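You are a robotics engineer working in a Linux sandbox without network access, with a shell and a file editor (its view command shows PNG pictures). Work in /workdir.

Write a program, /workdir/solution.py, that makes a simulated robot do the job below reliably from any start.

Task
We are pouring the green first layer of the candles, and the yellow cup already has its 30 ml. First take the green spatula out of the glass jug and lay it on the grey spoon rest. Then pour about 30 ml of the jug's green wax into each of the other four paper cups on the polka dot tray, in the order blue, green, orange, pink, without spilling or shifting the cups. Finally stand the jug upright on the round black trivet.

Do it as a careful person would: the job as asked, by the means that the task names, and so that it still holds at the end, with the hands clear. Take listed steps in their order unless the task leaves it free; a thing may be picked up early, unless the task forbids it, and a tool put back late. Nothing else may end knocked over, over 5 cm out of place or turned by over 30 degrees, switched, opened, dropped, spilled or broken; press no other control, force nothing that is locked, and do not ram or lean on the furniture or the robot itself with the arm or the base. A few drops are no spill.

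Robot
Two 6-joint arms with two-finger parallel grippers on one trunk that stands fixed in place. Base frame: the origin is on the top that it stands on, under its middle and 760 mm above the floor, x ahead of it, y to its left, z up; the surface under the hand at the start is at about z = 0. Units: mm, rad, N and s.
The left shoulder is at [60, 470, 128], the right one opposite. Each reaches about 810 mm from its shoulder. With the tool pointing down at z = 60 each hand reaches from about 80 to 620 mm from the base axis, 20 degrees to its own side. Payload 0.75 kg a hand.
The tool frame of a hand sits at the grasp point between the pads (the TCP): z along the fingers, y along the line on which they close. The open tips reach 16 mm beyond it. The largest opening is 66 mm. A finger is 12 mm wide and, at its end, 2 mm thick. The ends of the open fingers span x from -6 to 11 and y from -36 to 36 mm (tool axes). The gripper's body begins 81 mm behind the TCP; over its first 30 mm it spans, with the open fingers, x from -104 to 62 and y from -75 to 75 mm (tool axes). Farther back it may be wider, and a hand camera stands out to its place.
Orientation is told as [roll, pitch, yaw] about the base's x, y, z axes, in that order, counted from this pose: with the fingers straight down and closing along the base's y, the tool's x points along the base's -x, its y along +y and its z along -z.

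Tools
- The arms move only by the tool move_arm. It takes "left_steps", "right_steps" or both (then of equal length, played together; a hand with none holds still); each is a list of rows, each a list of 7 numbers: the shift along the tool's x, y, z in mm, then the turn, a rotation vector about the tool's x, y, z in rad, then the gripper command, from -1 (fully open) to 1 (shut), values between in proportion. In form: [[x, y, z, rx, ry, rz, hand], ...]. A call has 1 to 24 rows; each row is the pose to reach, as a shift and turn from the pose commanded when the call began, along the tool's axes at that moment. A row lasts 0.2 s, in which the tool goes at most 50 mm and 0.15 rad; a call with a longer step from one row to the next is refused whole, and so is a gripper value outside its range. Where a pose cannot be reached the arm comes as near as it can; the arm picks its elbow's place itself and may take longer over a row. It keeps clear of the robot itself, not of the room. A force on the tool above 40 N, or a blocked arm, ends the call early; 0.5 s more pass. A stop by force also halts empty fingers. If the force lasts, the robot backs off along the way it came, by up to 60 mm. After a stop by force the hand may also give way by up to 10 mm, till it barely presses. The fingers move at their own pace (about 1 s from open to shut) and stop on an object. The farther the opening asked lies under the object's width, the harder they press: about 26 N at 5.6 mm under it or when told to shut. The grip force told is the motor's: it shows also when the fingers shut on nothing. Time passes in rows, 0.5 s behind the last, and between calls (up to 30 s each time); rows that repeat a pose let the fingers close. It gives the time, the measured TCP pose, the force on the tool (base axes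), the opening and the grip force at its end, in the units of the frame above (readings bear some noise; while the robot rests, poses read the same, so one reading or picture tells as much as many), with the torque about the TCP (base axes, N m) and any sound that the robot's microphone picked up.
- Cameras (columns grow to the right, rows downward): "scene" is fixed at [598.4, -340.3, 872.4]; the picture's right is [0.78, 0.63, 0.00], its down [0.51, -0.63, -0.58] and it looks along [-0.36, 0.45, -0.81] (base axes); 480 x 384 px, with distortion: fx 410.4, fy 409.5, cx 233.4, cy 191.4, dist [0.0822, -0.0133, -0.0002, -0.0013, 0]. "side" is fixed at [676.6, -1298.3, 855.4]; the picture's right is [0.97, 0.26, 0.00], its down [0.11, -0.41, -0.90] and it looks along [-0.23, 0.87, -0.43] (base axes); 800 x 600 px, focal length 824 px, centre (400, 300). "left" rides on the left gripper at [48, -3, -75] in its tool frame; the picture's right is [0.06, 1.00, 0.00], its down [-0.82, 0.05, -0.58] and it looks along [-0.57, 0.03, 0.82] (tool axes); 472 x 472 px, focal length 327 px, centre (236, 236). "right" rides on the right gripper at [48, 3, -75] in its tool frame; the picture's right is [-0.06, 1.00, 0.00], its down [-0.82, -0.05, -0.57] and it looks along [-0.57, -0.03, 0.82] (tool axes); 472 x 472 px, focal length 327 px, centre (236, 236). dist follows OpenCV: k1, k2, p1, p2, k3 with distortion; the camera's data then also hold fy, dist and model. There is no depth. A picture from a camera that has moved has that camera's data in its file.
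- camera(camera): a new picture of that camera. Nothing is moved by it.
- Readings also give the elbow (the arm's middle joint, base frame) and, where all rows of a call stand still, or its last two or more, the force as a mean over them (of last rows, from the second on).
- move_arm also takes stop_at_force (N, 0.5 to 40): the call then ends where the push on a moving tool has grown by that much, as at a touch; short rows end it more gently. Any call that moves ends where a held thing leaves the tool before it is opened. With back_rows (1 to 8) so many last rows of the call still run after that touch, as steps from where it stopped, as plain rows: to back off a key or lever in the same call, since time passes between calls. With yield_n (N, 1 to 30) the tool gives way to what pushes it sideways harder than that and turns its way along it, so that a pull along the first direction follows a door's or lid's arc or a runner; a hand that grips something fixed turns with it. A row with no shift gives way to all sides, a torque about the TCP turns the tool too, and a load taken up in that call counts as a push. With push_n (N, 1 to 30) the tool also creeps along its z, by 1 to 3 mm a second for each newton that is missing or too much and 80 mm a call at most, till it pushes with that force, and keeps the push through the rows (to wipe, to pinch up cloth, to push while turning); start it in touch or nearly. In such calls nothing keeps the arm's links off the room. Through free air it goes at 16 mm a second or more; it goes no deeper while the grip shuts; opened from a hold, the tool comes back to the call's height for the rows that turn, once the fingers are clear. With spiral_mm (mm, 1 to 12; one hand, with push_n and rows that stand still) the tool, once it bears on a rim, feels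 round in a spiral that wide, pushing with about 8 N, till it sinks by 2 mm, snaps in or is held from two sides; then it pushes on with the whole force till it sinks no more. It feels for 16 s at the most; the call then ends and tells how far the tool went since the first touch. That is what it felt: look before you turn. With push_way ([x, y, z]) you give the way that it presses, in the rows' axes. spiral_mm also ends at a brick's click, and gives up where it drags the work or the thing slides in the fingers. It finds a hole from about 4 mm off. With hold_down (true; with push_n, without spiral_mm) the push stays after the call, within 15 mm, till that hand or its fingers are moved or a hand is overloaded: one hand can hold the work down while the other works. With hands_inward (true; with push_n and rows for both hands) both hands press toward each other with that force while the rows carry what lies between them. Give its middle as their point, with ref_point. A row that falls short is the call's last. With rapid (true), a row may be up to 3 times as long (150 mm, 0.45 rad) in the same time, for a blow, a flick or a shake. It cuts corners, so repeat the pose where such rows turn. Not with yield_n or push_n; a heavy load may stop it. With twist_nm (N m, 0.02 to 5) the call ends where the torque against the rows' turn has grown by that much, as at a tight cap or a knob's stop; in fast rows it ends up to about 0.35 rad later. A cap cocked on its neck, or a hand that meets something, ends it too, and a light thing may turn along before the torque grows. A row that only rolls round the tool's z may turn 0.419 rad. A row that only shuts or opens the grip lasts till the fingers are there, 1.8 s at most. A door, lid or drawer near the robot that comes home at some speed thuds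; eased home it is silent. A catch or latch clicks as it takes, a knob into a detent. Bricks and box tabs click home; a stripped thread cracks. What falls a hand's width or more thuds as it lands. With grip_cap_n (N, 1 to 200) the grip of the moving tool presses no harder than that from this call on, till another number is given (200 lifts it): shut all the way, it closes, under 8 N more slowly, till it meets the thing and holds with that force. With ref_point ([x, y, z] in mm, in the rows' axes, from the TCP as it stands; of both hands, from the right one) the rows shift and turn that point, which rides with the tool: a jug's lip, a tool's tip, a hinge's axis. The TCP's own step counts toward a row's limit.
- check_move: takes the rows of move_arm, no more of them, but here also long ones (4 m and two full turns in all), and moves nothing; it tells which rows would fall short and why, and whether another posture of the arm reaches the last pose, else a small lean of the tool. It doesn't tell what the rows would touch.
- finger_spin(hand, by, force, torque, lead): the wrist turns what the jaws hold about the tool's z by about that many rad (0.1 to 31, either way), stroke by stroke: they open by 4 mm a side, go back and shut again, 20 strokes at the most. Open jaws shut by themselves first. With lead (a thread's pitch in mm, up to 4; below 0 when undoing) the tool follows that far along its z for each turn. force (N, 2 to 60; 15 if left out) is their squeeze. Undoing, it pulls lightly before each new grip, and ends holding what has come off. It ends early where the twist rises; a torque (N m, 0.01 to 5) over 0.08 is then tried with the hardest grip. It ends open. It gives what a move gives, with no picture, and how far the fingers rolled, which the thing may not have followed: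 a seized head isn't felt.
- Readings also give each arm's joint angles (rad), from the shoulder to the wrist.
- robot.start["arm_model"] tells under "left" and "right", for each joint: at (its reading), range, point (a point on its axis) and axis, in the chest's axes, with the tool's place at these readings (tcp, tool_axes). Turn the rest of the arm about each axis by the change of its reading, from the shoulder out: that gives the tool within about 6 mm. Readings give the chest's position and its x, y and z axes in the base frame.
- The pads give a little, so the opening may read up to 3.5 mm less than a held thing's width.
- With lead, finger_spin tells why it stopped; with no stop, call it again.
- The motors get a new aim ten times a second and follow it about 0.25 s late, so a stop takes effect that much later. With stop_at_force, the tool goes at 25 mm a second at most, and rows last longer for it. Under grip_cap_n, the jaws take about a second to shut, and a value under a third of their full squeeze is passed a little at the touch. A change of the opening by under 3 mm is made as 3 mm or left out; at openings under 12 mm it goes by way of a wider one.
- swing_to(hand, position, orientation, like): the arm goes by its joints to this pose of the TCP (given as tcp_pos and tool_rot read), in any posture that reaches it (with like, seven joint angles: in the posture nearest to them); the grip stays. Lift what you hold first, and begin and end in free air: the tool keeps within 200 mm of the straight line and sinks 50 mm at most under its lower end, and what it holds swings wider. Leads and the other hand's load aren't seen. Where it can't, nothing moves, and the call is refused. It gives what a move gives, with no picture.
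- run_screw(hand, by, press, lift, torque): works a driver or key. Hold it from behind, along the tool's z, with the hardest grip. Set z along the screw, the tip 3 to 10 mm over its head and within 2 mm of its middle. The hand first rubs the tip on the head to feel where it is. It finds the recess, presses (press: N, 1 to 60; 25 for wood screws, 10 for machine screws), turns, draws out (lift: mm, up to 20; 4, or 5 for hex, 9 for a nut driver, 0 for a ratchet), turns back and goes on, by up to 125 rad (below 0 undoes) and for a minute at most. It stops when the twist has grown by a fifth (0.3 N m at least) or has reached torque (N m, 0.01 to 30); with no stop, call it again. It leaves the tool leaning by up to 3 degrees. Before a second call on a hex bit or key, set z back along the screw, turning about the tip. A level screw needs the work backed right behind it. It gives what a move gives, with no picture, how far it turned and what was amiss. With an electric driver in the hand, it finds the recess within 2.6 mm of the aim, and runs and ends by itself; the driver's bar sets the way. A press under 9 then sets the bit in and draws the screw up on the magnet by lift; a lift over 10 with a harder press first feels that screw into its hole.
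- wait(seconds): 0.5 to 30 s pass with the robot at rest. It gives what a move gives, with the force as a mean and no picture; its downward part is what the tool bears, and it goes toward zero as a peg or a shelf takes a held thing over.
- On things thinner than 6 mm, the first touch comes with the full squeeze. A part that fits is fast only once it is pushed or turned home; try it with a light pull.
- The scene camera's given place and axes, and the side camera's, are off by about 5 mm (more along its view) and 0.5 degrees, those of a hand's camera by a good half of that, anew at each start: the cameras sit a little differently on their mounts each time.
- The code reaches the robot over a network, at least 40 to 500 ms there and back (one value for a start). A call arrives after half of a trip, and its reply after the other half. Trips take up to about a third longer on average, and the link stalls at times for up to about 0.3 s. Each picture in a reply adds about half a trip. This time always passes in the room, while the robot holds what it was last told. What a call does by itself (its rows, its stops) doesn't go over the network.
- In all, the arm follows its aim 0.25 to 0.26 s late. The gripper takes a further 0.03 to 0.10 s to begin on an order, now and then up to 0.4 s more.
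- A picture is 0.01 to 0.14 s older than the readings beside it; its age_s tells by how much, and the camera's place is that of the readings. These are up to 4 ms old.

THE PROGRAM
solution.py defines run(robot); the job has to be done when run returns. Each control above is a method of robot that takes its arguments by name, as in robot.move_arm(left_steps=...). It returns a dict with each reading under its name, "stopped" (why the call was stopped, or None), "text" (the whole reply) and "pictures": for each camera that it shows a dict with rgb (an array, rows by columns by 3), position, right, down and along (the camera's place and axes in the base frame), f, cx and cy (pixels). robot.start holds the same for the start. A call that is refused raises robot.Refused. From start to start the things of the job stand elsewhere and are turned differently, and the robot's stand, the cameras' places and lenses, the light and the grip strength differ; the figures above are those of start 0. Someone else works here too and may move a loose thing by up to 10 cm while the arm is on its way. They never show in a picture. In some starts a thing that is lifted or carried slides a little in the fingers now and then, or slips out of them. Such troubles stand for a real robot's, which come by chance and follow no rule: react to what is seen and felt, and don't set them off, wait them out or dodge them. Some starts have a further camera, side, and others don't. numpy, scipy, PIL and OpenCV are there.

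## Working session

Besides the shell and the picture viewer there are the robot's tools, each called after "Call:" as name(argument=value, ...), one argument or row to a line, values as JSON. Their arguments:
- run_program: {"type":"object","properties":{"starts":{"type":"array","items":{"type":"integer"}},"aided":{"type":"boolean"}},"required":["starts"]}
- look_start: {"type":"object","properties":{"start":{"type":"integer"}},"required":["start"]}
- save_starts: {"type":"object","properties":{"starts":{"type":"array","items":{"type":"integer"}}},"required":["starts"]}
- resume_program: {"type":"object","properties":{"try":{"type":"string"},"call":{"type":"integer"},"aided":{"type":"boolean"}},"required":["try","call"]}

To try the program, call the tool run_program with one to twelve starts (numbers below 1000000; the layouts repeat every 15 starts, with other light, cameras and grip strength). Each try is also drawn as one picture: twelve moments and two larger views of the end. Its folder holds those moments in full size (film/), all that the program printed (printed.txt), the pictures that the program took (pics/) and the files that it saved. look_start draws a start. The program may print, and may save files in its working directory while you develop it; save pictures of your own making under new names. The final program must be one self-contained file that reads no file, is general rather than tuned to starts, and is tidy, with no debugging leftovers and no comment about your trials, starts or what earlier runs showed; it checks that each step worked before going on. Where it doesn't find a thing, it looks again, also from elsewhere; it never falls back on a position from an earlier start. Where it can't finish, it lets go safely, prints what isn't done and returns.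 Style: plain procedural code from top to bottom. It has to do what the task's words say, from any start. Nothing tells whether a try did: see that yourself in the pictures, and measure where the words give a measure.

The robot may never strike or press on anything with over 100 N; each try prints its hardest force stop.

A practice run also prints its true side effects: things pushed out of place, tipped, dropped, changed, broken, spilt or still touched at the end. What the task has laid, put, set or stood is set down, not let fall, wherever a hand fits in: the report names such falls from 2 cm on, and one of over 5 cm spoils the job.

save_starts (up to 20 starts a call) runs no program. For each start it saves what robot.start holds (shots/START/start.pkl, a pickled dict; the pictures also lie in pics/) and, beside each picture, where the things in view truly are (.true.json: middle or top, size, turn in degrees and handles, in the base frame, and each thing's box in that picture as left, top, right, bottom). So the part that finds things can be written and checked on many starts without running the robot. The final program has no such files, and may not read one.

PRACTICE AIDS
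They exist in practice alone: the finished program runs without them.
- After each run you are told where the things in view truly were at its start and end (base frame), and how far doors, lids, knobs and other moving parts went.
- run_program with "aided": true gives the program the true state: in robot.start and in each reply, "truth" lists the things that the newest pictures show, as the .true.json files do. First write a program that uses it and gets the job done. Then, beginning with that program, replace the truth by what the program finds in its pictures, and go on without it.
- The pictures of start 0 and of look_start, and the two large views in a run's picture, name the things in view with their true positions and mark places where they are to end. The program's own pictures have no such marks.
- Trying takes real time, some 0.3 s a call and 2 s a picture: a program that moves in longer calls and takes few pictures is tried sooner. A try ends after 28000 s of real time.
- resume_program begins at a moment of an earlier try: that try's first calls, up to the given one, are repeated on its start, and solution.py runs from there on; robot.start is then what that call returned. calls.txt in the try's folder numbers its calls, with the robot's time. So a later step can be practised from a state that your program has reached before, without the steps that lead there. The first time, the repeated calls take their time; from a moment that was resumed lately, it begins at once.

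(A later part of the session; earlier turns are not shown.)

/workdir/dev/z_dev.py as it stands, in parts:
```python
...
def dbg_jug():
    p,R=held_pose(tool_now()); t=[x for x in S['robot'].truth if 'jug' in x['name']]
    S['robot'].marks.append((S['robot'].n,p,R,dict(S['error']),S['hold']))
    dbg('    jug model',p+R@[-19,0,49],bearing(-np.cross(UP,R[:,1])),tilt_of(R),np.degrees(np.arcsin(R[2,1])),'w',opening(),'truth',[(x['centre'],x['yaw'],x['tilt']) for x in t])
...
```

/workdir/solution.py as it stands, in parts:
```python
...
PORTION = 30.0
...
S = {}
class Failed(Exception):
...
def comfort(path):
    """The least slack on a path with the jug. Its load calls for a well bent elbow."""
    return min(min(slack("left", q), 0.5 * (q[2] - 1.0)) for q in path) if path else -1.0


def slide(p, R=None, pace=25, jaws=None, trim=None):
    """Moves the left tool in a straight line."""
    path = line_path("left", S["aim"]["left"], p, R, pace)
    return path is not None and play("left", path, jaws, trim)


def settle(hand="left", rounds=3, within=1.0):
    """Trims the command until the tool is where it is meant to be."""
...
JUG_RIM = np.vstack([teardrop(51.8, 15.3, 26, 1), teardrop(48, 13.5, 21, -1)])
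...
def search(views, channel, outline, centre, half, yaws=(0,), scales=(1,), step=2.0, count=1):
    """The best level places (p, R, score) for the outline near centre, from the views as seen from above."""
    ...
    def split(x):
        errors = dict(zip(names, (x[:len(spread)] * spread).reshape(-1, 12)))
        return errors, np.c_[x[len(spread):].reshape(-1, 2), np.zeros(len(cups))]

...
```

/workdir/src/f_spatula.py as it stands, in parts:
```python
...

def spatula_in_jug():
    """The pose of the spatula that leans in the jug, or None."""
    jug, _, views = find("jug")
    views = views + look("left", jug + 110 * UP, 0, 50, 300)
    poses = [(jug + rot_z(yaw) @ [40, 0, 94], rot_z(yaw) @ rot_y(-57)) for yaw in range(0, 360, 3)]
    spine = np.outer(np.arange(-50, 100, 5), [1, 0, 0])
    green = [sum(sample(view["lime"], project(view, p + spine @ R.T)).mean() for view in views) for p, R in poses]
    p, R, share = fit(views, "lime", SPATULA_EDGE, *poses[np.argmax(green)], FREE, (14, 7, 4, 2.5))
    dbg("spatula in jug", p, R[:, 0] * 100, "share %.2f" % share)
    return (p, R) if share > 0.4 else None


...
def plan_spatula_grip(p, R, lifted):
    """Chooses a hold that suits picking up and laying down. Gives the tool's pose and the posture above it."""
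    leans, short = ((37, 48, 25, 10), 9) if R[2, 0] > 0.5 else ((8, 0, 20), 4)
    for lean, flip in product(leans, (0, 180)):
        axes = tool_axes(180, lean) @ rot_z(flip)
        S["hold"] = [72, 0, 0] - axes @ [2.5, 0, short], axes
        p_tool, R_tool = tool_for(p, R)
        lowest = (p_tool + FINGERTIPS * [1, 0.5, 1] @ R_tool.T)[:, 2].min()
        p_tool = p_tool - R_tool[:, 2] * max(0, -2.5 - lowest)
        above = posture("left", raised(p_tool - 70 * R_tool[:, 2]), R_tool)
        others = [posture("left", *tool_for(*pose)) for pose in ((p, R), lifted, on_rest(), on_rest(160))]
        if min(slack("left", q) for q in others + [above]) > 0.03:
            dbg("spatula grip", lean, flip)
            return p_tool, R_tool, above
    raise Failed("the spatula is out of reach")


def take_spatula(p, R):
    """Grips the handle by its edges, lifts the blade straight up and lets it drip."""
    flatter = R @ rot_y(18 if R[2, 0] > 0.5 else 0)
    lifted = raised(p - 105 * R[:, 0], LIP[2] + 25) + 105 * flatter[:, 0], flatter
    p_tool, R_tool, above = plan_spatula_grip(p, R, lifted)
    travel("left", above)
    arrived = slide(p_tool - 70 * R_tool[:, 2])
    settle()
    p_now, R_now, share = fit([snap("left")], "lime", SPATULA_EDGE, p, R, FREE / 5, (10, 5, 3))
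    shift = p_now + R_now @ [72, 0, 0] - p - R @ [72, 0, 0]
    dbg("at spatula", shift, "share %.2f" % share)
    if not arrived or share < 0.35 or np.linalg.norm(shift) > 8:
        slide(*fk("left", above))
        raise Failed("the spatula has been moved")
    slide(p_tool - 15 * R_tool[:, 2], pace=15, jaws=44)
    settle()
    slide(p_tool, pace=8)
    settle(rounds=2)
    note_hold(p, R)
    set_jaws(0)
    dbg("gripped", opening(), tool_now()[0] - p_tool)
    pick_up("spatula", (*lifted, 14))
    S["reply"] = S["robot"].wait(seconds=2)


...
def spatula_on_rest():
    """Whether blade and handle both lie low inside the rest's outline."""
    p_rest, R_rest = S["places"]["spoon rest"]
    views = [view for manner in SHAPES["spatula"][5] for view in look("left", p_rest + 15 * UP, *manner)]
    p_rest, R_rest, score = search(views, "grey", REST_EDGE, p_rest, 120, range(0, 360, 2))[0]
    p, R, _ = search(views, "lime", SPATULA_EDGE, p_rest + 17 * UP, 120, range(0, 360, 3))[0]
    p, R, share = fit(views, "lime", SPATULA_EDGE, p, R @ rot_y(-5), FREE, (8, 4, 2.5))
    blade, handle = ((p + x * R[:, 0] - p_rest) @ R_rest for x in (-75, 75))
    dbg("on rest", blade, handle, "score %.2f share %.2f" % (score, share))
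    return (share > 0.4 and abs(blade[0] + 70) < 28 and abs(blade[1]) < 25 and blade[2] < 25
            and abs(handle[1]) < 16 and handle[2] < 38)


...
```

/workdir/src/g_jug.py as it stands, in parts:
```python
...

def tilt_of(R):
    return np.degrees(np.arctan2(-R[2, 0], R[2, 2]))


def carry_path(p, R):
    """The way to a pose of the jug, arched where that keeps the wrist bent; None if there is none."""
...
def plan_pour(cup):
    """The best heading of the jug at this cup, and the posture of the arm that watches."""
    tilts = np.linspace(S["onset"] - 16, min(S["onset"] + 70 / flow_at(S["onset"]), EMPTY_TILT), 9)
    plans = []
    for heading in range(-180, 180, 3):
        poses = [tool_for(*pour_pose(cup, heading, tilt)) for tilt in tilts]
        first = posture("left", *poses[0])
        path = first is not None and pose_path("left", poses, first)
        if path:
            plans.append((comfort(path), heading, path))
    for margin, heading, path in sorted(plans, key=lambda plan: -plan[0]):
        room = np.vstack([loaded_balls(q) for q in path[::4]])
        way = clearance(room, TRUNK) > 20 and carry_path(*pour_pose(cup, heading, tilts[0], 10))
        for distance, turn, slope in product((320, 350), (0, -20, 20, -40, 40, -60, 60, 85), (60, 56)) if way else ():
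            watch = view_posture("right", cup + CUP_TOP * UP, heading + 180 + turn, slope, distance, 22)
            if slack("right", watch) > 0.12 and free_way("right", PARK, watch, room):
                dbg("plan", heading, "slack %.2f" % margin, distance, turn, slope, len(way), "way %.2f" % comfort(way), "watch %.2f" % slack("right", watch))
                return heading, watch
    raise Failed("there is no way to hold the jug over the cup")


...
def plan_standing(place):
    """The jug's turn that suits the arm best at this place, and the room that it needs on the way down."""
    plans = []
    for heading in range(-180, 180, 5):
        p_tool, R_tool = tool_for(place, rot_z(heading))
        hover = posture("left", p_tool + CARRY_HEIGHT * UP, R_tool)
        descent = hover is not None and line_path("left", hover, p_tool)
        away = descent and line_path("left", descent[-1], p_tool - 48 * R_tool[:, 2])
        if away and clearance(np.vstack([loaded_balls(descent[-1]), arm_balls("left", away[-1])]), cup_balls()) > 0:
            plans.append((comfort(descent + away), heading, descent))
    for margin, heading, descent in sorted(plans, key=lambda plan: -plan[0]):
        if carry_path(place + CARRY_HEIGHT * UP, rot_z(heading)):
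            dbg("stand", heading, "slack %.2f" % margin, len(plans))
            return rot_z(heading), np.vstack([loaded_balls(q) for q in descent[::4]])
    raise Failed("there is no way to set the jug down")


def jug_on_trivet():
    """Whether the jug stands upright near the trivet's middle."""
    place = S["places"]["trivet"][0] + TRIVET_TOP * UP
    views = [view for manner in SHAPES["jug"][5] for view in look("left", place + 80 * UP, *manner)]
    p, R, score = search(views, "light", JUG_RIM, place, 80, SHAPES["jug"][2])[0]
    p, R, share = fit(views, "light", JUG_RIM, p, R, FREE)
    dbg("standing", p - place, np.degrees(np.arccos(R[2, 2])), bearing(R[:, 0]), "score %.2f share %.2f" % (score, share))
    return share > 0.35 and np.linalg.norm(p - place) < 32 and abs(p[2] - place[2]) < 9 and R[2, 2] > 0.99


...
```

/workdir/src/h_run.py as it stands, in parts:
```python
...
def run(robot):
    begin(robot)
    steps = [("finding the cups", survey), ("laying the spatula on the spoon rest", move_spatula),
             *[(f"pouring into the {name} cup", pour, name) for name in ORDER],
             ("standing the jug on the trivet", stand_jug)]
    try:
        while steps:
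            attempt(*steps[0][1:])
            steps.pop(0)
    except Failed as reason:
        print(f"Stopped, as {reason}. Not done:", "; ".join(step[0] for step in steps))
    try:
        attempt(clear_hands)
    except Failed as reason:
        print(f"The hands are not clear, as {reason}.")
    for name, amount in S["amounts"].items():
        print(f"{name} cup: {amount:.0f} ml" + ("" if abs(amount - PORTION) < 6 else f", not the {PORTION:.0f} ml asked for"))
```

```bash
cd /workdir && cat src/d_vis.py src/e_find.py
```

```text
# ---------------------------------------------------------------- pictures

def make_view(name, picture):
    rgb = cv2.GaussianBlur(picture["rgb"].astype(np.float32), (0, 0), 0.6)
    red, green, blue = np.moveaxis(rgb, 2, 0)
    told = np.array(picture["position"], float), squared([picture["right"], picture["down"], picture["along"]])
    view = dict(picture, name=name, told=told, rgb=rgb, hsv=cv2.cvtColor(rgb / 255, cv2.COLOR_RGB2HSV),
                white=rgb.min(2), light=60 * np.log(rgb.mean(2) + 20),
                grey=600 * cv2.GaussianBlur((blue - red) / (rgb.sum(2) + 30), (0, 0), 0.8),
                lime=np.clip(green - blue - 3 * np.maximum(red - 0.8 * green, 0), 0, 255))
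    S["clear"].setdefault(name, np.ones(red.shape, np.float32))
    if name in HANDS:
        tool = told[1] @ S["mount"][name][1].T
        view["q"] = read_joints(name, (told[0] - tool @ S["mount"][name][0], tool))
    return view


def snap(name):
    return make_view(name, S["robot"].camera(camera=name)["pictures"][name])


def camera_pose(view, error=None):
    """A camera's error is its mount's shift and turn, then the offsets of its arm's joints."""
    name = view["name"]
    error = S["error"][name] if error is None else error
    c, R = view["told"]
    if name in HANDS:
        p, tool = fk(name, view["q"] + error[6:])
        c, R = p + tool @ S["mount"][name][0], tool @ S["mount"][name][1]
    return c + R @ error[:3], R @ rot(error[3:6])


def project(view, points, pose=None):
    c, R = pose or camera_pose(view)
    local = (np.asarray(points, float) - c) @ R
    depth = np.maximum(local[..., 2], 1)
    x, y = local[..., 0] / depth, local[..., 1] / depth
    if view.get("dist") is not None:
        k1, k2, p1, p2, k3 = view["dist"]
        r2 = np.minimum(x * x + y * y, 1.5)
        gain = 1 + k1 * r2 + k2 * r2 ** 2 + k3 * r2 ** 3
        x, y = (x * gain + 2 * p1 * x * y + p2 * (r2 + 2 * x * x),
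                y * gain + p1 * (r2 + 2 * y * y) + 2 * p2 * x * y)
    return np.stack([view["cx"] - 0.5 + view["f"] * x, view["cy"] - 0.5 + view.get("fy", view["f"]) * y], -1)


def sample(image, uv, order=1):
    return map_coordinates(image, [uv[..., 1], uv[..., 0]], order=order)


def in_sight(view, uv):
    return sample(S["clear"][view["name"]], uv) > 0.9


def colour_at(view, points):
    """Hue, saturation and value where the points show; all 0 outside the picture."""
    uv = project(view, points)
    return [sample(view["hsv"][..., k], uv, 0) for k in range(3)]


def angle_gap(a, b):
    return np.abs((a - b + 180) % 360 - 180)


def view_posture(hand, target, heading, slope, distance, above=14):
    """The posture in which the camera, looking so steeply down, sees the target so far above its middle."""
    R = tool_axes(heading, 55 + above - slope)
    p = target - distance * (rot_z(heading) @ rot_y(slope))[:, 0] - R @ S["mount"][hand][0]
    return posture(hand, p, R) if p[2] > FLYING_HEIGHT and slope > 20 else None


def free_way(hand, q0, q1, avoid):
    gaps = [clearance(arm_balls(hand, q), avoid) for q in np.linspace(q0, q1, 9)]
    return gaps[-1] > 30 and min(gaps) >= min(gaps[0], 25)


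def look(hand, target, turn, slope, distance, avoid=None):
    """Takes a picture of the target, turned so far from the arm's own bearing, or as nearly so as the
    arm can while it keeps clear of the other arm and the balls to avoid. Gives a list of one view, or none."""
    other = HANDS[hand == "left"]
    avoid = np.vstack([arm_balls(other, S["aim"][other]), TRUNK] + ([] if avoid is None else [avoid]))
    heading = bearing(target - S["arm"][hand]["point"][1]) + turn
    changes = product((0, -10, 10, -20, 20, -35, 35, -55, 55), (0, -7, 7, -14, -22, -30), (0, -30, 30, 60, 110, 180))
    for change in sorted(changes, key=lambda change: np.abs(change) @ [0.1, 0.16, 0.04]):
        q = view_posture(hand, target, *np.add(change, (heading, slope, distance)))
        if slack(hand, q) > 0.17 and free_way(hand, S["aim"][hand], q, avoid):
            travel(hand, q)
            return [snap(hand)]
    return []


# ---------------------------------------------------------------- outlines
# An outline is a row of points, each with the way in which the picture gets brighter and its tangent.

def outline_of(x, y, z, sign):
    """A closed, anticlockwise outline that is brighter outside (sign 1) or inside (sign -1)."""
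    along = unit(np.c_[np.roll(x, -1) - np.roll(x, 1), np.roll(y, -1) - np.roll(y, 1), 0 * x])
    return np.stack([np.c_[x, y, np.full(len(x), z)], sign * np.cross(along, UP), along], 1)


def ring(radius, z, sign=-1, count=60):
    angle = np.arange(count) * 2 * np.pi / count
    return outline_of(radius * np.cos(angle), radius * np.sin(angle), z, sign)


def mirrored(half, z, sign):
    """The outline whose upper half runs through the corners (x, y) from +x to -x."""
    corners = np.vstack([half, np.array(half)[::-1] * [1, -1]])
    run = np.r_[0, np.cumsum(np.linalg.norm(np.diff(corners, axis=0), axis=1))]
    return outline_of(*(np.interp(np.arange(0, run[-1], 3.0), run, corners[:, k]) for k in (0, 1)), z, sign)


def teardrop(radius, spout, spread, sign):
    angle = np.arange(0, 181, 3.0)
    r = radius + spout * np.clip(1 - np.hypot(angle, 2) / spread, 0, 1)
    return mirrored(np.c_[r * np.cos(np.radians(angle)), r * np.sin(np.radians(angle))], LIP[2], sign)


CUP_RIM = ring(CUP_RADIUS, CUP_TOP)
JUG_RIM = np.vstack([teardrop(51.8, 15.3, 26, 1), teardrop(48, 13.5, 21, -1)])
TRIVET_EDGE = ring(73.5, 12, 1, 120)
REST_EDGE = mirrored([(108, 0), (107, 6), (102, 14), (95, 20), (85, 23.5), (10, 23.5), (0, 31), (-10, 37),
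                      (-20, 42), (-30, 45), (-50, 47), (-70, 44), (-80, 40), (-90, 34), (-100, 24), (-105, 17),
                      (-108, 0)], 18, -1)
SPATULA_EDGE = mirrored([(103, 0), (101, 5), (96, 8.5), (85, 10), (40, 9), (-5, 7.8), (-20, 8.5), (-28, 12),
                         (-38, 18), (-47, 21), (-60, 22.3), (-95, 22.5), (-103, 18), (-105, 0)], 0, -1)


def placed(outline, p, R=np.eye(3)):
    moved = outline @ R.T
    moved[:, 0] += p
    return moved


def search(views, channel, outline, centre, half, yaws=(0,), scales=(1,), step=2.0, count=1):
    """The best level places (p, R, score) for the outline near centre, from the views as seen from above."""
    reach = int(np.hypot(*outline[:, 0, :2].T).max() * max(scales) / step) + 2
    ticks = np.arange(-int(half / step) - reach, int(half / step) + reach + 1) * step
    x, y = np.meshgrid(centre[0] + ticks, centre[1] + ticks)
    grid = np.dstack([x, y, np.full(x.shape, centre[2] + outline[0, 0, 2])])
    field, seen = np.zeros(x.shape + (2,), np.float32), np.zeros(x.shape, np.float32)
    for view in views:
        uv = project(view, grid)
        slope = np.dstack(np.gradient(cv2.GaussianBlur(sample(view[channel], uv), (0, 0), 0.7))[::-1])
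        clear = cv2.erode(np.float32(in_sight(view, uv)), np.ones((5, 5)))
        field += clear[..., None] * slope / (np.linalg.norm(slope, axis=2, keepdims=True) + 2)
        seen += clear
    field /= np.maximum(seen, 1)[..., None]
    best = np.full(np.subtract(x.shape, 2 * reach), -1, np.float32)
    best_yaw = np.zeros(best.shape)
    for yaw, scale in product(yaws, scales):
        shape = placed(outline, 0, rot_z(yaw))
        cells = np.rint(shape[:, 0, :2] * scale / step).astype(int) + reach
        kernel = np.zeros((2 * reach + 1, 2 * reach + 1, 2), np.float32)
        np.add.at(kernel, (cells[:, 1], cells[:, 0]), shape[:, 1, :2] / len(shape))
        score = cv2.matchTemplate(field, kernel, cv2.TM_CCORR)
        best_yaw[score > best] = yaw
        best = np.maximum(best, score)
    found = []
    for _ in range(count):
        row, col = np.unravel_index(best.argmax(), best.shape)
        p = np.array([x[0, col + reach], y[row + reach, 0], centre[2]])
        found.append((p, rot_z(best_yaw[row, col]), best[row, col]))
        cv2.circle(best, (int(col), int(row)), int(1.1 * reach), -1, -1)
    return found


def edges(view, channel, outline, width, least=8):
    """For each point of the outline: the edge's pixel within width, its normal, and whether there is one."""
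    pose = camera_pose(view)
    uv = project(view, outline[:, 0], pose)
    across, along = (project(view, outline[:, 0] + outline[:, k], pose) - uv for k in (1, 2))
    normal = unit(along[:, ::-1] * [1, -1])
    normal *= np.sign((normal * across).sum(1))[:, None]
    shifts = np.linspace(-width, width, 61)
    line = uv[:, None] + shifts[:, None] * normal[:, None]
    rise = sample(view[channel], line + 0.7 * normal[:, None]) - sample(view[channel], line - 0.7 * normal[:, None])
    top = (rise * (1 - 0.3 * (shifts / width) ** 2)).argmax(1)
    good = in_sight(view, line).all(1) & (rise.max(1) > least) & (top > 0) & (top < len(shifts) - 1)
    return uv + shifts[top][:, None] * normal, normal, good


def misfit(view, points, found, pose):
    uv, normal, good = found
    return ((project(view, points[good], pose) - uv[good]) * normal[good]).sum(1)


def soften(gaps, scale=0.7):
    return np.sign(gaps) * np.sqrt(np.log1p((gaps / scale) ** 2))


def fit(views, channel, outline, p, R, spread=LEVEL, widths=(5, 3, 2)):
    """The pose near (p, R) that lays the outline on the pictures' edges, and the share of it that lies on them.
    The spread tells how far the pose may be off, as a shift and a turn in the thing's own axes."""
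    poses, x = [camera_pose(view) for view in views], np.zeros(6)

    def pose_at(x):
        return p + R @ (x * spread)[:3], R @ rot((x * spread)[3:])

    def gaps(x):
        points = placed(outline, *pose_at(x))[:, 0]
        return np.concatenate([[]] + [misfit(view, points, *pair) for view, *pair in zip(views, found, poses)])

    for width in widths:
        found = [edges(view, channel, placed(outline, *pose_at(x)), width) for view in views]
        x = least_squares(lambda x: np.r_[soften(gaps(x), width / 3) / 2, x], x, ftol=1e-4, x_scale="jac").x
    seen = sum(in_sight(view, project(view, placed(outline, *pose_at(x))[:, 0])).sum() for view in views)
    return (*pose_at(x), (np.abs(gaps(x)) < 1.5).sum() / max(seen, 0.6 * len(outline)))


# ---------------------------------------------------------------- the cups, and calibration on them

def cup_colour(view, p):
    wall = np.vstack([placed(ring(35 - 0.1 * depth, CUP_TOP - depth, 1), p) for depth in (6, 11, 16, 22)])
    facing = (unit(camera_pose(view)[0] - wall[:, 0]) * (wall[:, 1] - 0.1 * UP)).sum(1) > 0.15
    if facing.sum() < 20:
        return None
    hue, saturation, value = colour_at(view, wall[facing, 0])
    share = {name: np.mean((angle_gap(hue, h) < 14) & (saturation > 0.3) & (value > 0.25)) for name, h in HUES.items()}
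    name = max(share, key=share.get)
    return name if share[name] > 0.4 else None


def spot_cups(view, centre, half):
    cups = {}
    for p, _, score in search([view], "white", CUP_RIM, centre, half, scales=(0.94, 1, 1.06), count=9):
        name = cup_colour(view, p) if score > 0.3 else None
        if name:
            cups.setdefault(name, p)
    return cups


def learn_fingers(hand, views):
    """The open fingers are what stays dark in all views. Keeps their mask and their tips' corners."""
    brightest = np.max([view["rgb"].max(2) for view in views if view["name"] == hand], 0)
    rows, cols = brightest.shape
    band = slice(int(0.4 * rows), int(0.85 * rows))
    roots = np.s_[band, :cols // 16], np.s_[band, -cols // 16:]
    parts = label(brightest < max(np.median(brightest[root]) for root in roots) + 38)[0]
    corners, fingers = [], np.zeros((rows, cols), np.uint8)
    for inward, root in zip((1, -1), roots):
        finger = parts == np.bincount(parts[root].ravel())[1:].argmax() + 1
        pixels = np.argwhere(finger)[:, ::-1]
        fingers |= finger
        corners += [pixels[(pixels @ way).argmax()] for way in ((0.6 * inward, -0.8), (inward, 0.1))]
    S["clear"][hand] = np.float32(cv2.dilate(fingers, np.ones((7, 7), np.uint8)) == 0)
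    S["tips"][hand] = np.array(corners)


def adjust(views, cups, found):
    """Fits the cameras' errors and the cups' places to the rims' edges and the fingertips in all views."""
    names = sorted({view["name"] for view in views})
    spread = np.concatenate([HAND_CAMERA_SPREAD if name in HANDS else FIXED_CAMERA_SPREAD for name in names])

    def split(x):
        errors = dict(zip(names, (x[:len(spread)] * spread).reshape(-1, 12)))
        return errors, np.c_[x[len(spread):].reshape(-1, 2), np.zeros(len(cups))]

    def residuals(x):
        errors, places = split(x)
        points = np.vstack([CUP_RIM[:, 0] + p for p in places])
        gaps = [misfit(view, points, f, camera_pose(view, errors[view["name"]])) for view, f in zip(views, found)]
        for hand, view in {view["name"]: view for view in views if view["name"] in HANDS}.items():
            (c, R), error = S["mount"][hand], errors[hand]
            off = project(view, FINGERTIPS, (c + R @ error[:3], R @ rot(error[3:6]))) - S["tips"][hand]
            gaps.append(np.repeat(0.4 * off.ravel(), 10))
        return np.r_[soften(np.concatenate(gaps)) / 2, x[:len(spread)]]

    x = np.r_[np.concatenate([S["error"][name] for name in names]) / spread, np.array(list(cups.values()))[:, :2].ravel()]
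    errors, places = split(least_squares(residuals, x, ftol=1e-4, max_nfev=15).x)
    for hand in HANDS:
        S["aim"][hand] = S["aim"][hand] + (errors[hand] - S["error"][hand])[6:]
    S["error"].update(errors)
    return dict(zip(cups, places))


def calibrate(views, centre):
    """Finds the cups, and from them how the joints' readings and the cameras' mounts are off."""
    for hand in HANDS:
        learn_fingers(hand, views)
    spotted = [spot_cups(view, centre, 260) for view in views]
    cups = {name: np.median([s[name] for s in spotted if name in s], 0)
            for name in HUES if sum(name in s for s in spotted) > 1}
    if len(cups) < 3:
        return cups
    found = []
    for view, s in zip(views, spotted):
        rims = np.array([project(view, CUP_RIM[:, 0] + s.get(name, p)) for name, p in cups.items()])
        good = [name in s and np.linalg.norm(s[name] - p) < 70 for name, p in cups.items()]
        normals = unit(rims - rims.mean(1, keepdims=True))
        found.append((rims.reshape(-1, 2), normals.reshape(-1, 2), np.repeat(good, len(CUP_RIM))))
    cups = adjust(views, cups, found)
    for width in (6, 3.5, 2):
        rims = np.vstack([placed(CUP_RIM, p) for p in cups.values()])
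        cups = adjust(views, cups, [edges(view, "white", rims, width * (1 if view["name"] in HANDS else 0.6))
                                    for view in views])
    return cups


# ---------------------------------------------------------------- finding things

SHAPES = {  # picture channel, outline, yaws to try, least score, height and manner of the close looks
    "jug": ("light", JUG_RIM, range(0, 360, 8), 0.33, 90, [(0, 74, 230), (-60, 74, 230), (60, 74, 230)]),
    "spoon rest": ("grey", REST_EDGE, range(0, 360, 4), 0.6, 15, [(0, 72, 310), (-45, 66, 310)]),
    "trivet": ("light", TRIVET_EDGE, (0,), 0.42, 15, [(0, 62, 340)]),
    "spatula": ("lime", placed(SPATULA_EDGE, 10 * UP), range(0, 360, 3), 0.5, 10, [(0, 72, 310), (-45, 62, 310)]),
}


def sweep():
    """Places all over the table, to look at one after the other."""
    return [TABLE_MIDDLE + [x, y, 0] for y in (0, 220, -220, 420) for x in (-110, 130)]


def survey():
    """Finds the five cups and calibrates both arms on them."""
    park("left")
    views = [snap("scene")]
    cups = spot_cups(views[0], TABLE_MIDDLE, 450)
    for place in sweep():
        if len(cups) < 2:
            for view in look("left", place, 0, 65, 380):
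                cups = spot_cups(view, place, 260)
    for extra in (0, 12):
        if not cups:
            break
        centre = np.mean(list(cups.values()), 0)
        for hand, side in (("right", 1), ("left", -1)):
            park(HANDS[hand == "left"])
            for turn, slope, distance in ((-60, 58, 320), (-20, 46, 340), (0, 68, 310), (30, 56, 290), (65, 62, 320))[::side]:
                views += look(hand, centre + 70 * UP, side * turn + extra, slope, distance + 2 * extra)
        cups = S["cups"] = calibrate(views, centre)
        dbg("cups", cups, *[(n, e[:3], np.degrees(e[6:])) for n, e in S["error"].items() if n in HANDS])
        if all(name in cups for name in ORDER):
            return
    raise Failed("the cups were not all found")


def guesses(name):
    """Where a thing may be: where it was last seen, where the scene camera suggests, then anywhere."""
    channel, outline, yaws = SHAPES[name][:3]
    if name in S["places"]:
        yield S["places"][name][0] * [1, 1, 0]
    for p, _, _ in search([snap("scene")], channel, outline, TABLE_MIDDLE, 480, yaws[::2], step=3, count=3):
        if p[0] > 80 and np.linalg.norm(p - S["arm"]["left"]["point"][1]) < 850:
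            yield p
    yield from sweep()


def find(name, hand="left", avoid=None):
    """Looks for a thing until it has been seen from close by. Gives its pose and those views."""
    channel, outline, yaws, least, height, looks = SHAPES[name]
    for guess in guesses(name):
        for _ in range(2):
            views = [view for manner in looks for view in look(hand, guess + height * UP, *manner, avoid)]
            p, R, score = search(views, channel, outline, guess, 150, yaws)[0]
            dbg("find", name, guess, p, bearing(R[:, 0]), "score %.2f" % score)
            if score < 0.75 * least or np.linalg.norm(p - guess) < 40:
                break
            guess = p
        if score > least:
            S["places"][name] = fit(views, channel, outline, p, R)[:2]
            dbg("  found", S["places"][name][0], bearing(S["places"][name][1][:, 0]))
            return (*S["places"][name], views)
    raise Failed(f"the {name} was not found")


def still_there(name, views, shift, turn=180):
    """Whether the views show the thing within so many mm and degrees of where it was last found."""
    (p, R), shape = S["places"][name], SHAPES[name][:2]
    nearby = search(views, *shape, p, 110, [bearing(R[:, 0])])[0][0]
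    p_now, R_now, share = max((fit(views, *shape, guess, R, widths=(7, 4, 2)) for guess in (p, nearby)),
                              key=lambda found: found[2])
    dbg("still there", name, p_now - p, "turn %.1f share %.2f" % (bearing(R_now[:, 0] @ R), share))
    return share > 0.28 and np.linalg.norm(p_now - p) < shift and abs(bearing(R_now[:, 0] @ R)) <= turn


def wax_in(view, p, inside):
    """The millilitres in an upright cup or jug, from the height at which its far wall turns dark."""
    floor, floor_radius, top, top_radius = inside
    c = camera_pose(view)[0]
    heights = np.arange(floor - 4, top - 20, 0.2)
    radii = floor_radius + (top_radius - floor_radius) * (heights - floor) / (top - floor)
    angle = np.radians(bearing(p - c) + np.arange(-56, 57, 4))
    wall = p + radii[:, None, None] * np.c_[np.cos(angle), np.sin(angle), 0 * angle] + heights[:, None, None] * UP
    shade = np.median(sample(view["white"], project(view, wall)), axis=1)
    rise = shade[24:] - shade[:-24]
    k = (rise / (shade[:-24] + 40)).argmax()
    if shade[k] > 0.55 * shade[k + 24]:
        return 0.0
    level = np.interp((shade[k] + shade[k + 24]) / 2, np.maximum.accumulate(shade[k:k + 25]), heights[k:k + 25])
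    radius = np.interp(level, heights, radii)
    return max(0.0, np.pi * (level - floor) * (radius ** 2 + radius * floor_radius + floor_radius ** 2) / 3000)
```

```bash
cd /workdir && cat dev/z_dev.py; echo ------; cat dev/stat.py; echo -----; cat dev/show.sh
```

```text
# ---- development harness
import pickle, os, traceback, time, zlib
def _fmt(a):
    if isinstance(a,np.ndarray): return np.array2string(a,precision=1,suppress_small=True,max_line_width=300).replace('\n','')
    if isinstance(a,(float,np.floating)): return '%.1f'%a
    if isinstance(a,dict): return ' '.join(f'{k}:{_fmt(v)}' for k,v in a.items())
    if isinstance(a,(list,tuple)): return '('+' '.join(_fmt(v) for v in a)+')'
    return str(a)
_OUT=[]
def dbg(*a):
    _OUT.append('[%d] '%S['robot'].n+' '.join(_fmt(v) for v in a))
    if globals().get('ECHO'): print(_OUT[-1])
def dbg_jug():
    p,R=held_pose(tool_now()); t=[x for x in S['robot'].truth if 'jug' in x['name']]
    S['robot'].marks.append((S['robot'].n,p,R,dict(S['error']),S['hold']))
    dbg('    jug model',p+R@[-19,0,49],bearing(-np.cross(UP,R[:,1])),tilt_of(R),np.degrees(np.arcsin(R[2,1])),'w',opening(),'truth',[(x['centre'],x['yaw'],x['tilt']) for x in t])
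class _Log:
    def __init__(s,robot,old=None,upto=0):
        s.r=robot; s.old=old; s.upto=upto; s.n=0; s.marks=[]; s.truth=[]
        s.start=old[0][2] if old else robot.start; s.log=[('start',{},dict(s.start))]
        s.Refused=robot.Refused if robot else type('Refused',(Exception,),{})
    def __getattr__(s,name):
        def call(**kw):
            s.n+=1
            if s.n<=s.upto:
                if s.n>=len(s.old): raise SystemExit('log ended')
                nm,k,rep=s.old[s.n]
                if nm!=name or k.get('camera')!=kw.get('camera') or (name=='move_arm' and set(k)!=set(kw)): raise SystemExit(f'replay differs at {s.n}: {nm} {list(k)} vs {name} {list(kw)}')
                if isinstance(rep,str): s.log.append((name,kw,rep)); raise s.Refused(rep)
            else:
                try: rep=dict(getattr(s.r,name)(**kw))
                except s.Refused as e: s.log.append((name,kw,str(e))); dbg('REFUSED',name,e); raise
            s.log.append((name,kw,rep)); s.truth=rep.get('truth') or s.truth
            if s.r is not None and s.n>s.upto and s.n%10==0: open('/tmp/live_%d.txt'%os.getpid(),'w').write('\n'.join(_OUT)+'\n')
            if name!='camera':
                odd=[l for l in rep['text'].split('\n') if not l.startswith(('t:','left_','right_','chest','left joints allow','right joints allow'))]
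                if odd or rep['stopped']: dbg('!!',name,rep['stopped'],odd)
            return rep
        return call
_run=run
def run(robot):
    old=pickle.load(open(RESUME[0],'rb')) if RESUME else None
    L=_Log(robot,old,RESUME[1] if RESUME else 0); t=time.process_time()
    try: _run(L)
    except Exception: _OUT.append(traceback.format_exc()); print(_OUT[-1][-400:])
    finally:
        _OUT.append('cpu %.0f robot %.0f calls %d'%(time.process_time()-t,S['reply']['t'],L.n))
        open('dbg.txt','w').write('\n'.join(_OUT)+'\n'); pickle.dump(L.log,open('log.pkl','wb')); pickle.dump(L.marks,open('marks.pkl','wb')); pickle.dump({k:v for k,v in S.items() if k!='robot'},open('state.pkl','wb'))
------
import sys,glob,re,numpy as np
rows=[]
for f in sorted(sum([glob.glob(f'/workdir/runs/{a}_*/dbg.txt') for a in sys.argv[1:]],[])):
    t=open(f).read(); last=None; o=[]; first=None
    for l in t.split('\n'):
        m=re.match(r'\[\d+\]   t \S+ tilt (\S+) \S+ ml (\S+) (\S+) (\w+)',l)
        if m:
            last=[float(x) for x in m.groups()[:3]]
            if first is None and m.group(4)=='True': first=last[0]
        m=re.match(r'\[\d+\] poured (\w+) (\S+)',l)
        if m and (last or float(m.group(2))>0):
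            if last and last[2]>0: rows.append((last[0],last[1],last[2],float(m.group(2))))
            o.append(m.group(1)[0]+m.group(2)+('' if last else '*')); last=None
    g=lambda p:(re.findall(p,t) or ['-'])[-1]
    print(f.split('/')[3][4:],'fill',g(r'fill (\(.*?\) \S+)'),'first',first,' '.join(o[:8]),'| pre',max([float(x) for x in re.findall(r'\] cup \w+ .* ml (\S+)',t)]+[0]),'| stand',g(r'stand (\S+) slack'),g(r'standing (.*) score'), 'FAIL'*t.count('FAILED'),'!!'*t.count('!!'))
r=np.array(rows); d=r[:,3]-r[:,2]; print('final-level %.1f +- %.1f; final-reading %.1f +- %.1f; final %.1f +- %.1f'%(d.mean(),d.std(),(r[:,3]-r[:,1]).mean(),(r[:,3]-r[:,1]).std(),r[:,3].mean(),r[:,3].std()),np.polyfit(r[:,0],d,1))
-----
#!/bin/bash
# show.sh RUN : the log without the per-step lines
grep -vE '^\[[0-9]+\]      ?(see cup|see jug)|^\[[0-9]+\]   t ' /workdir/runs/$1/dbg.txt | cut -c1-${2:-170}
```

```bash
cd /workdir && cp -r src dev/src_v5 && python - <<'E'
import re
def sub(f,a,b,n=1):
    t=open(f).read(); assert t.count(a)==n,(f,a,t.count(a)); open(f,'w').write(t.replace(a,b))
sub('src/f_spatula.py','''    slide(p_tool, pace=8)
    settle(rounds=2)
''','''    slide(p_tool, pace=8)
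    if leaning(R):
        settle(rounds=2)
''')
sub('src/f_spatula.py','if R[2, 0] > 0.5 else','if leaning(R) else',2)
sub('src/f_spatula.py','''def spatula_in_jug():''','''def leaning(R):
    return R[2, 0] > 0.5


def spatula_in_jug():''')
sub('src/f_spatula.py','p_rest, R_rest, score = search','p_rest, R_rest, _ = search')
sub('src/f_spatula.py','"score %.2f share %.2f" % (score, share))','"share %.2f" % share)')
sub('src/g_jug.py','13, 22)','13)',2)
sub('src/g_jug.py','for margin, heading, path in','for _, heading, path in')
sub('src/g_jug.py','for margin, heading, descent in','for _, heading, descent in')
sub('src/g_jug.py','"slack %.2f" % margin, distance','"slack %.2f" % comfort(path), distance')
sub('src/g_jug.py','"slack %.2f" % margin, len','"slack %.2f" % comfort(descent), len')
sub('src/g_jug.py','p, R, score = search(views, "light", JUG_RIM, place','p, R, _ = search(views, "light", JUG_RIM, place')
sub('src/g_jug.py','"score %.2f share %.2f" % (score, share))','"score - share %.2f" % share)')
E
dev/build.sh final; python - <<'E'
import ast,re
src=open('/workdir/solution.py').read(); tree=ast.parse(src)
names=[n.id for n in ast.walk(tree) if isinstance(n,ast.Name) and isinstance(n.ctx,ast.Load)]
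for n in tree.body:
    if isinstance(n,ast.FunctionDef):
        if n.name not in names: print('unused function',n.name)
        st={x.id for x in ast.walk(n) if isinstance(x,ast.Name) and isinstance(x.ctx,ast.Store)}|{a.arg for a in n.args.args}
        ld={x.id for x in ast.walk(n) if isinstance(x,ast.Name) and isinstance(x.ctx,ast.Load)}
        if st-ld-{'_'}: print(n.name,'unused',st-ld-{'_'})
    if isinstance(n,ast.Assign):
        for x in ast.walk(n):
            if isinstance(x,ast.Name) and isinstance(x.ctx,ast.Store) and x.id not in names: print('unused const',x.id)
print('longest',max(map(len,src.split('\n'))), 'dbg' in src, 'open(' in src)
print([ (i+1,len(l)) for i,l in enumerate(src.split('\n')) if len(l)>120])
E
```

```text
1253 solution.py
unused function tilt_of
longest 126 False False
[(603, 122), (664, 126), (1253, 126)]
```

```bash
cd /workdir && python - <<'E'
def sub(f,a,b,n=1):
    t=open(f).read(); assert t.count(a)==n,(f,a,t.count(a)); open(f,'w').write(t.replace(a,b))
f='''def tilt_of(R):
    return np.degrees(np.arctan2(-R[2, 0], R[2, 2]))


'''
sub('src/g_jug.py',f,'')
sub('dev/z_dev.py','def dbg_jug():',f+'def dbg_jug():')
sub('src/d_vis.py','''    x = np.r_[np.concatenate([S["error"][name] for name in names]) / spread, np.array(list(cups.values()))[:, :2].ravel()]
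''','''    x = np.concatenate([S["error"][name] for name in names]) / spread
    x = np.r_[x, np.array(list(cups.values()))[:, :2].ravel()]
''')
sub('src/e_find.py','''            for turn, slope, distance in ((-60, 58, 320), (-20, 46, 340), (0, 68, 310), (30, 56, 290), (65, 62, 320))[::side]:
''','''            for turn, slope, distance in CUP_LOOKS[::side]:
''')
sub('src/e_find.py','''}


def sweep''','''}
CUP_LOOKS = [(-60, 58, 320), (-20, 46, 340), (0, 68, 310), (30, 56, 290), (65, 62, 320)]


def sweep''')
sub('src/h_run.py','''        print(f"{name} cup: {amount:.0f} ml" + ("" if abs(amount - PORTION) < 6 else f", not the {PORTION:.0f} ml asked for"))''',
'''        remark = "" if abs(amount - PORTION) < 6 else f", not the {PORTION:.0f} ml asked for"
        print(f"{name} cup: {amount:.0f} ml{remark}")''')
E
tail -c 200 src/h_run.py; dev/build.sh; tail -3 solution.py; grep -c inject solution.py
```

```text
n}.")
    for name, amount in S["amounts"].items():
        remark = "" if abs(amount - PORTION) < 6 else f", not the {PORTION:.0f} ml asked for"
        print(f"{name} cup: {amount:.0f} ml{remark}")
1336 solution.py
        _OUT.append('cpu %.0f robot %.0f calls %d'%(time.process_time()-t,S['reply']['t'],L.n))
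        open('dbg.txt','w').write('\n'.join(_OUT)+'\n'); pickle.dump(L.log,open('log.pkl','wb')); pickle.dump(L.marks,open('marks.pkl','wb')); pickle.dump({k:v for k,v in S.items() if k!='robot'},open('state.pkl','wb'))
RESUME=None
0
```

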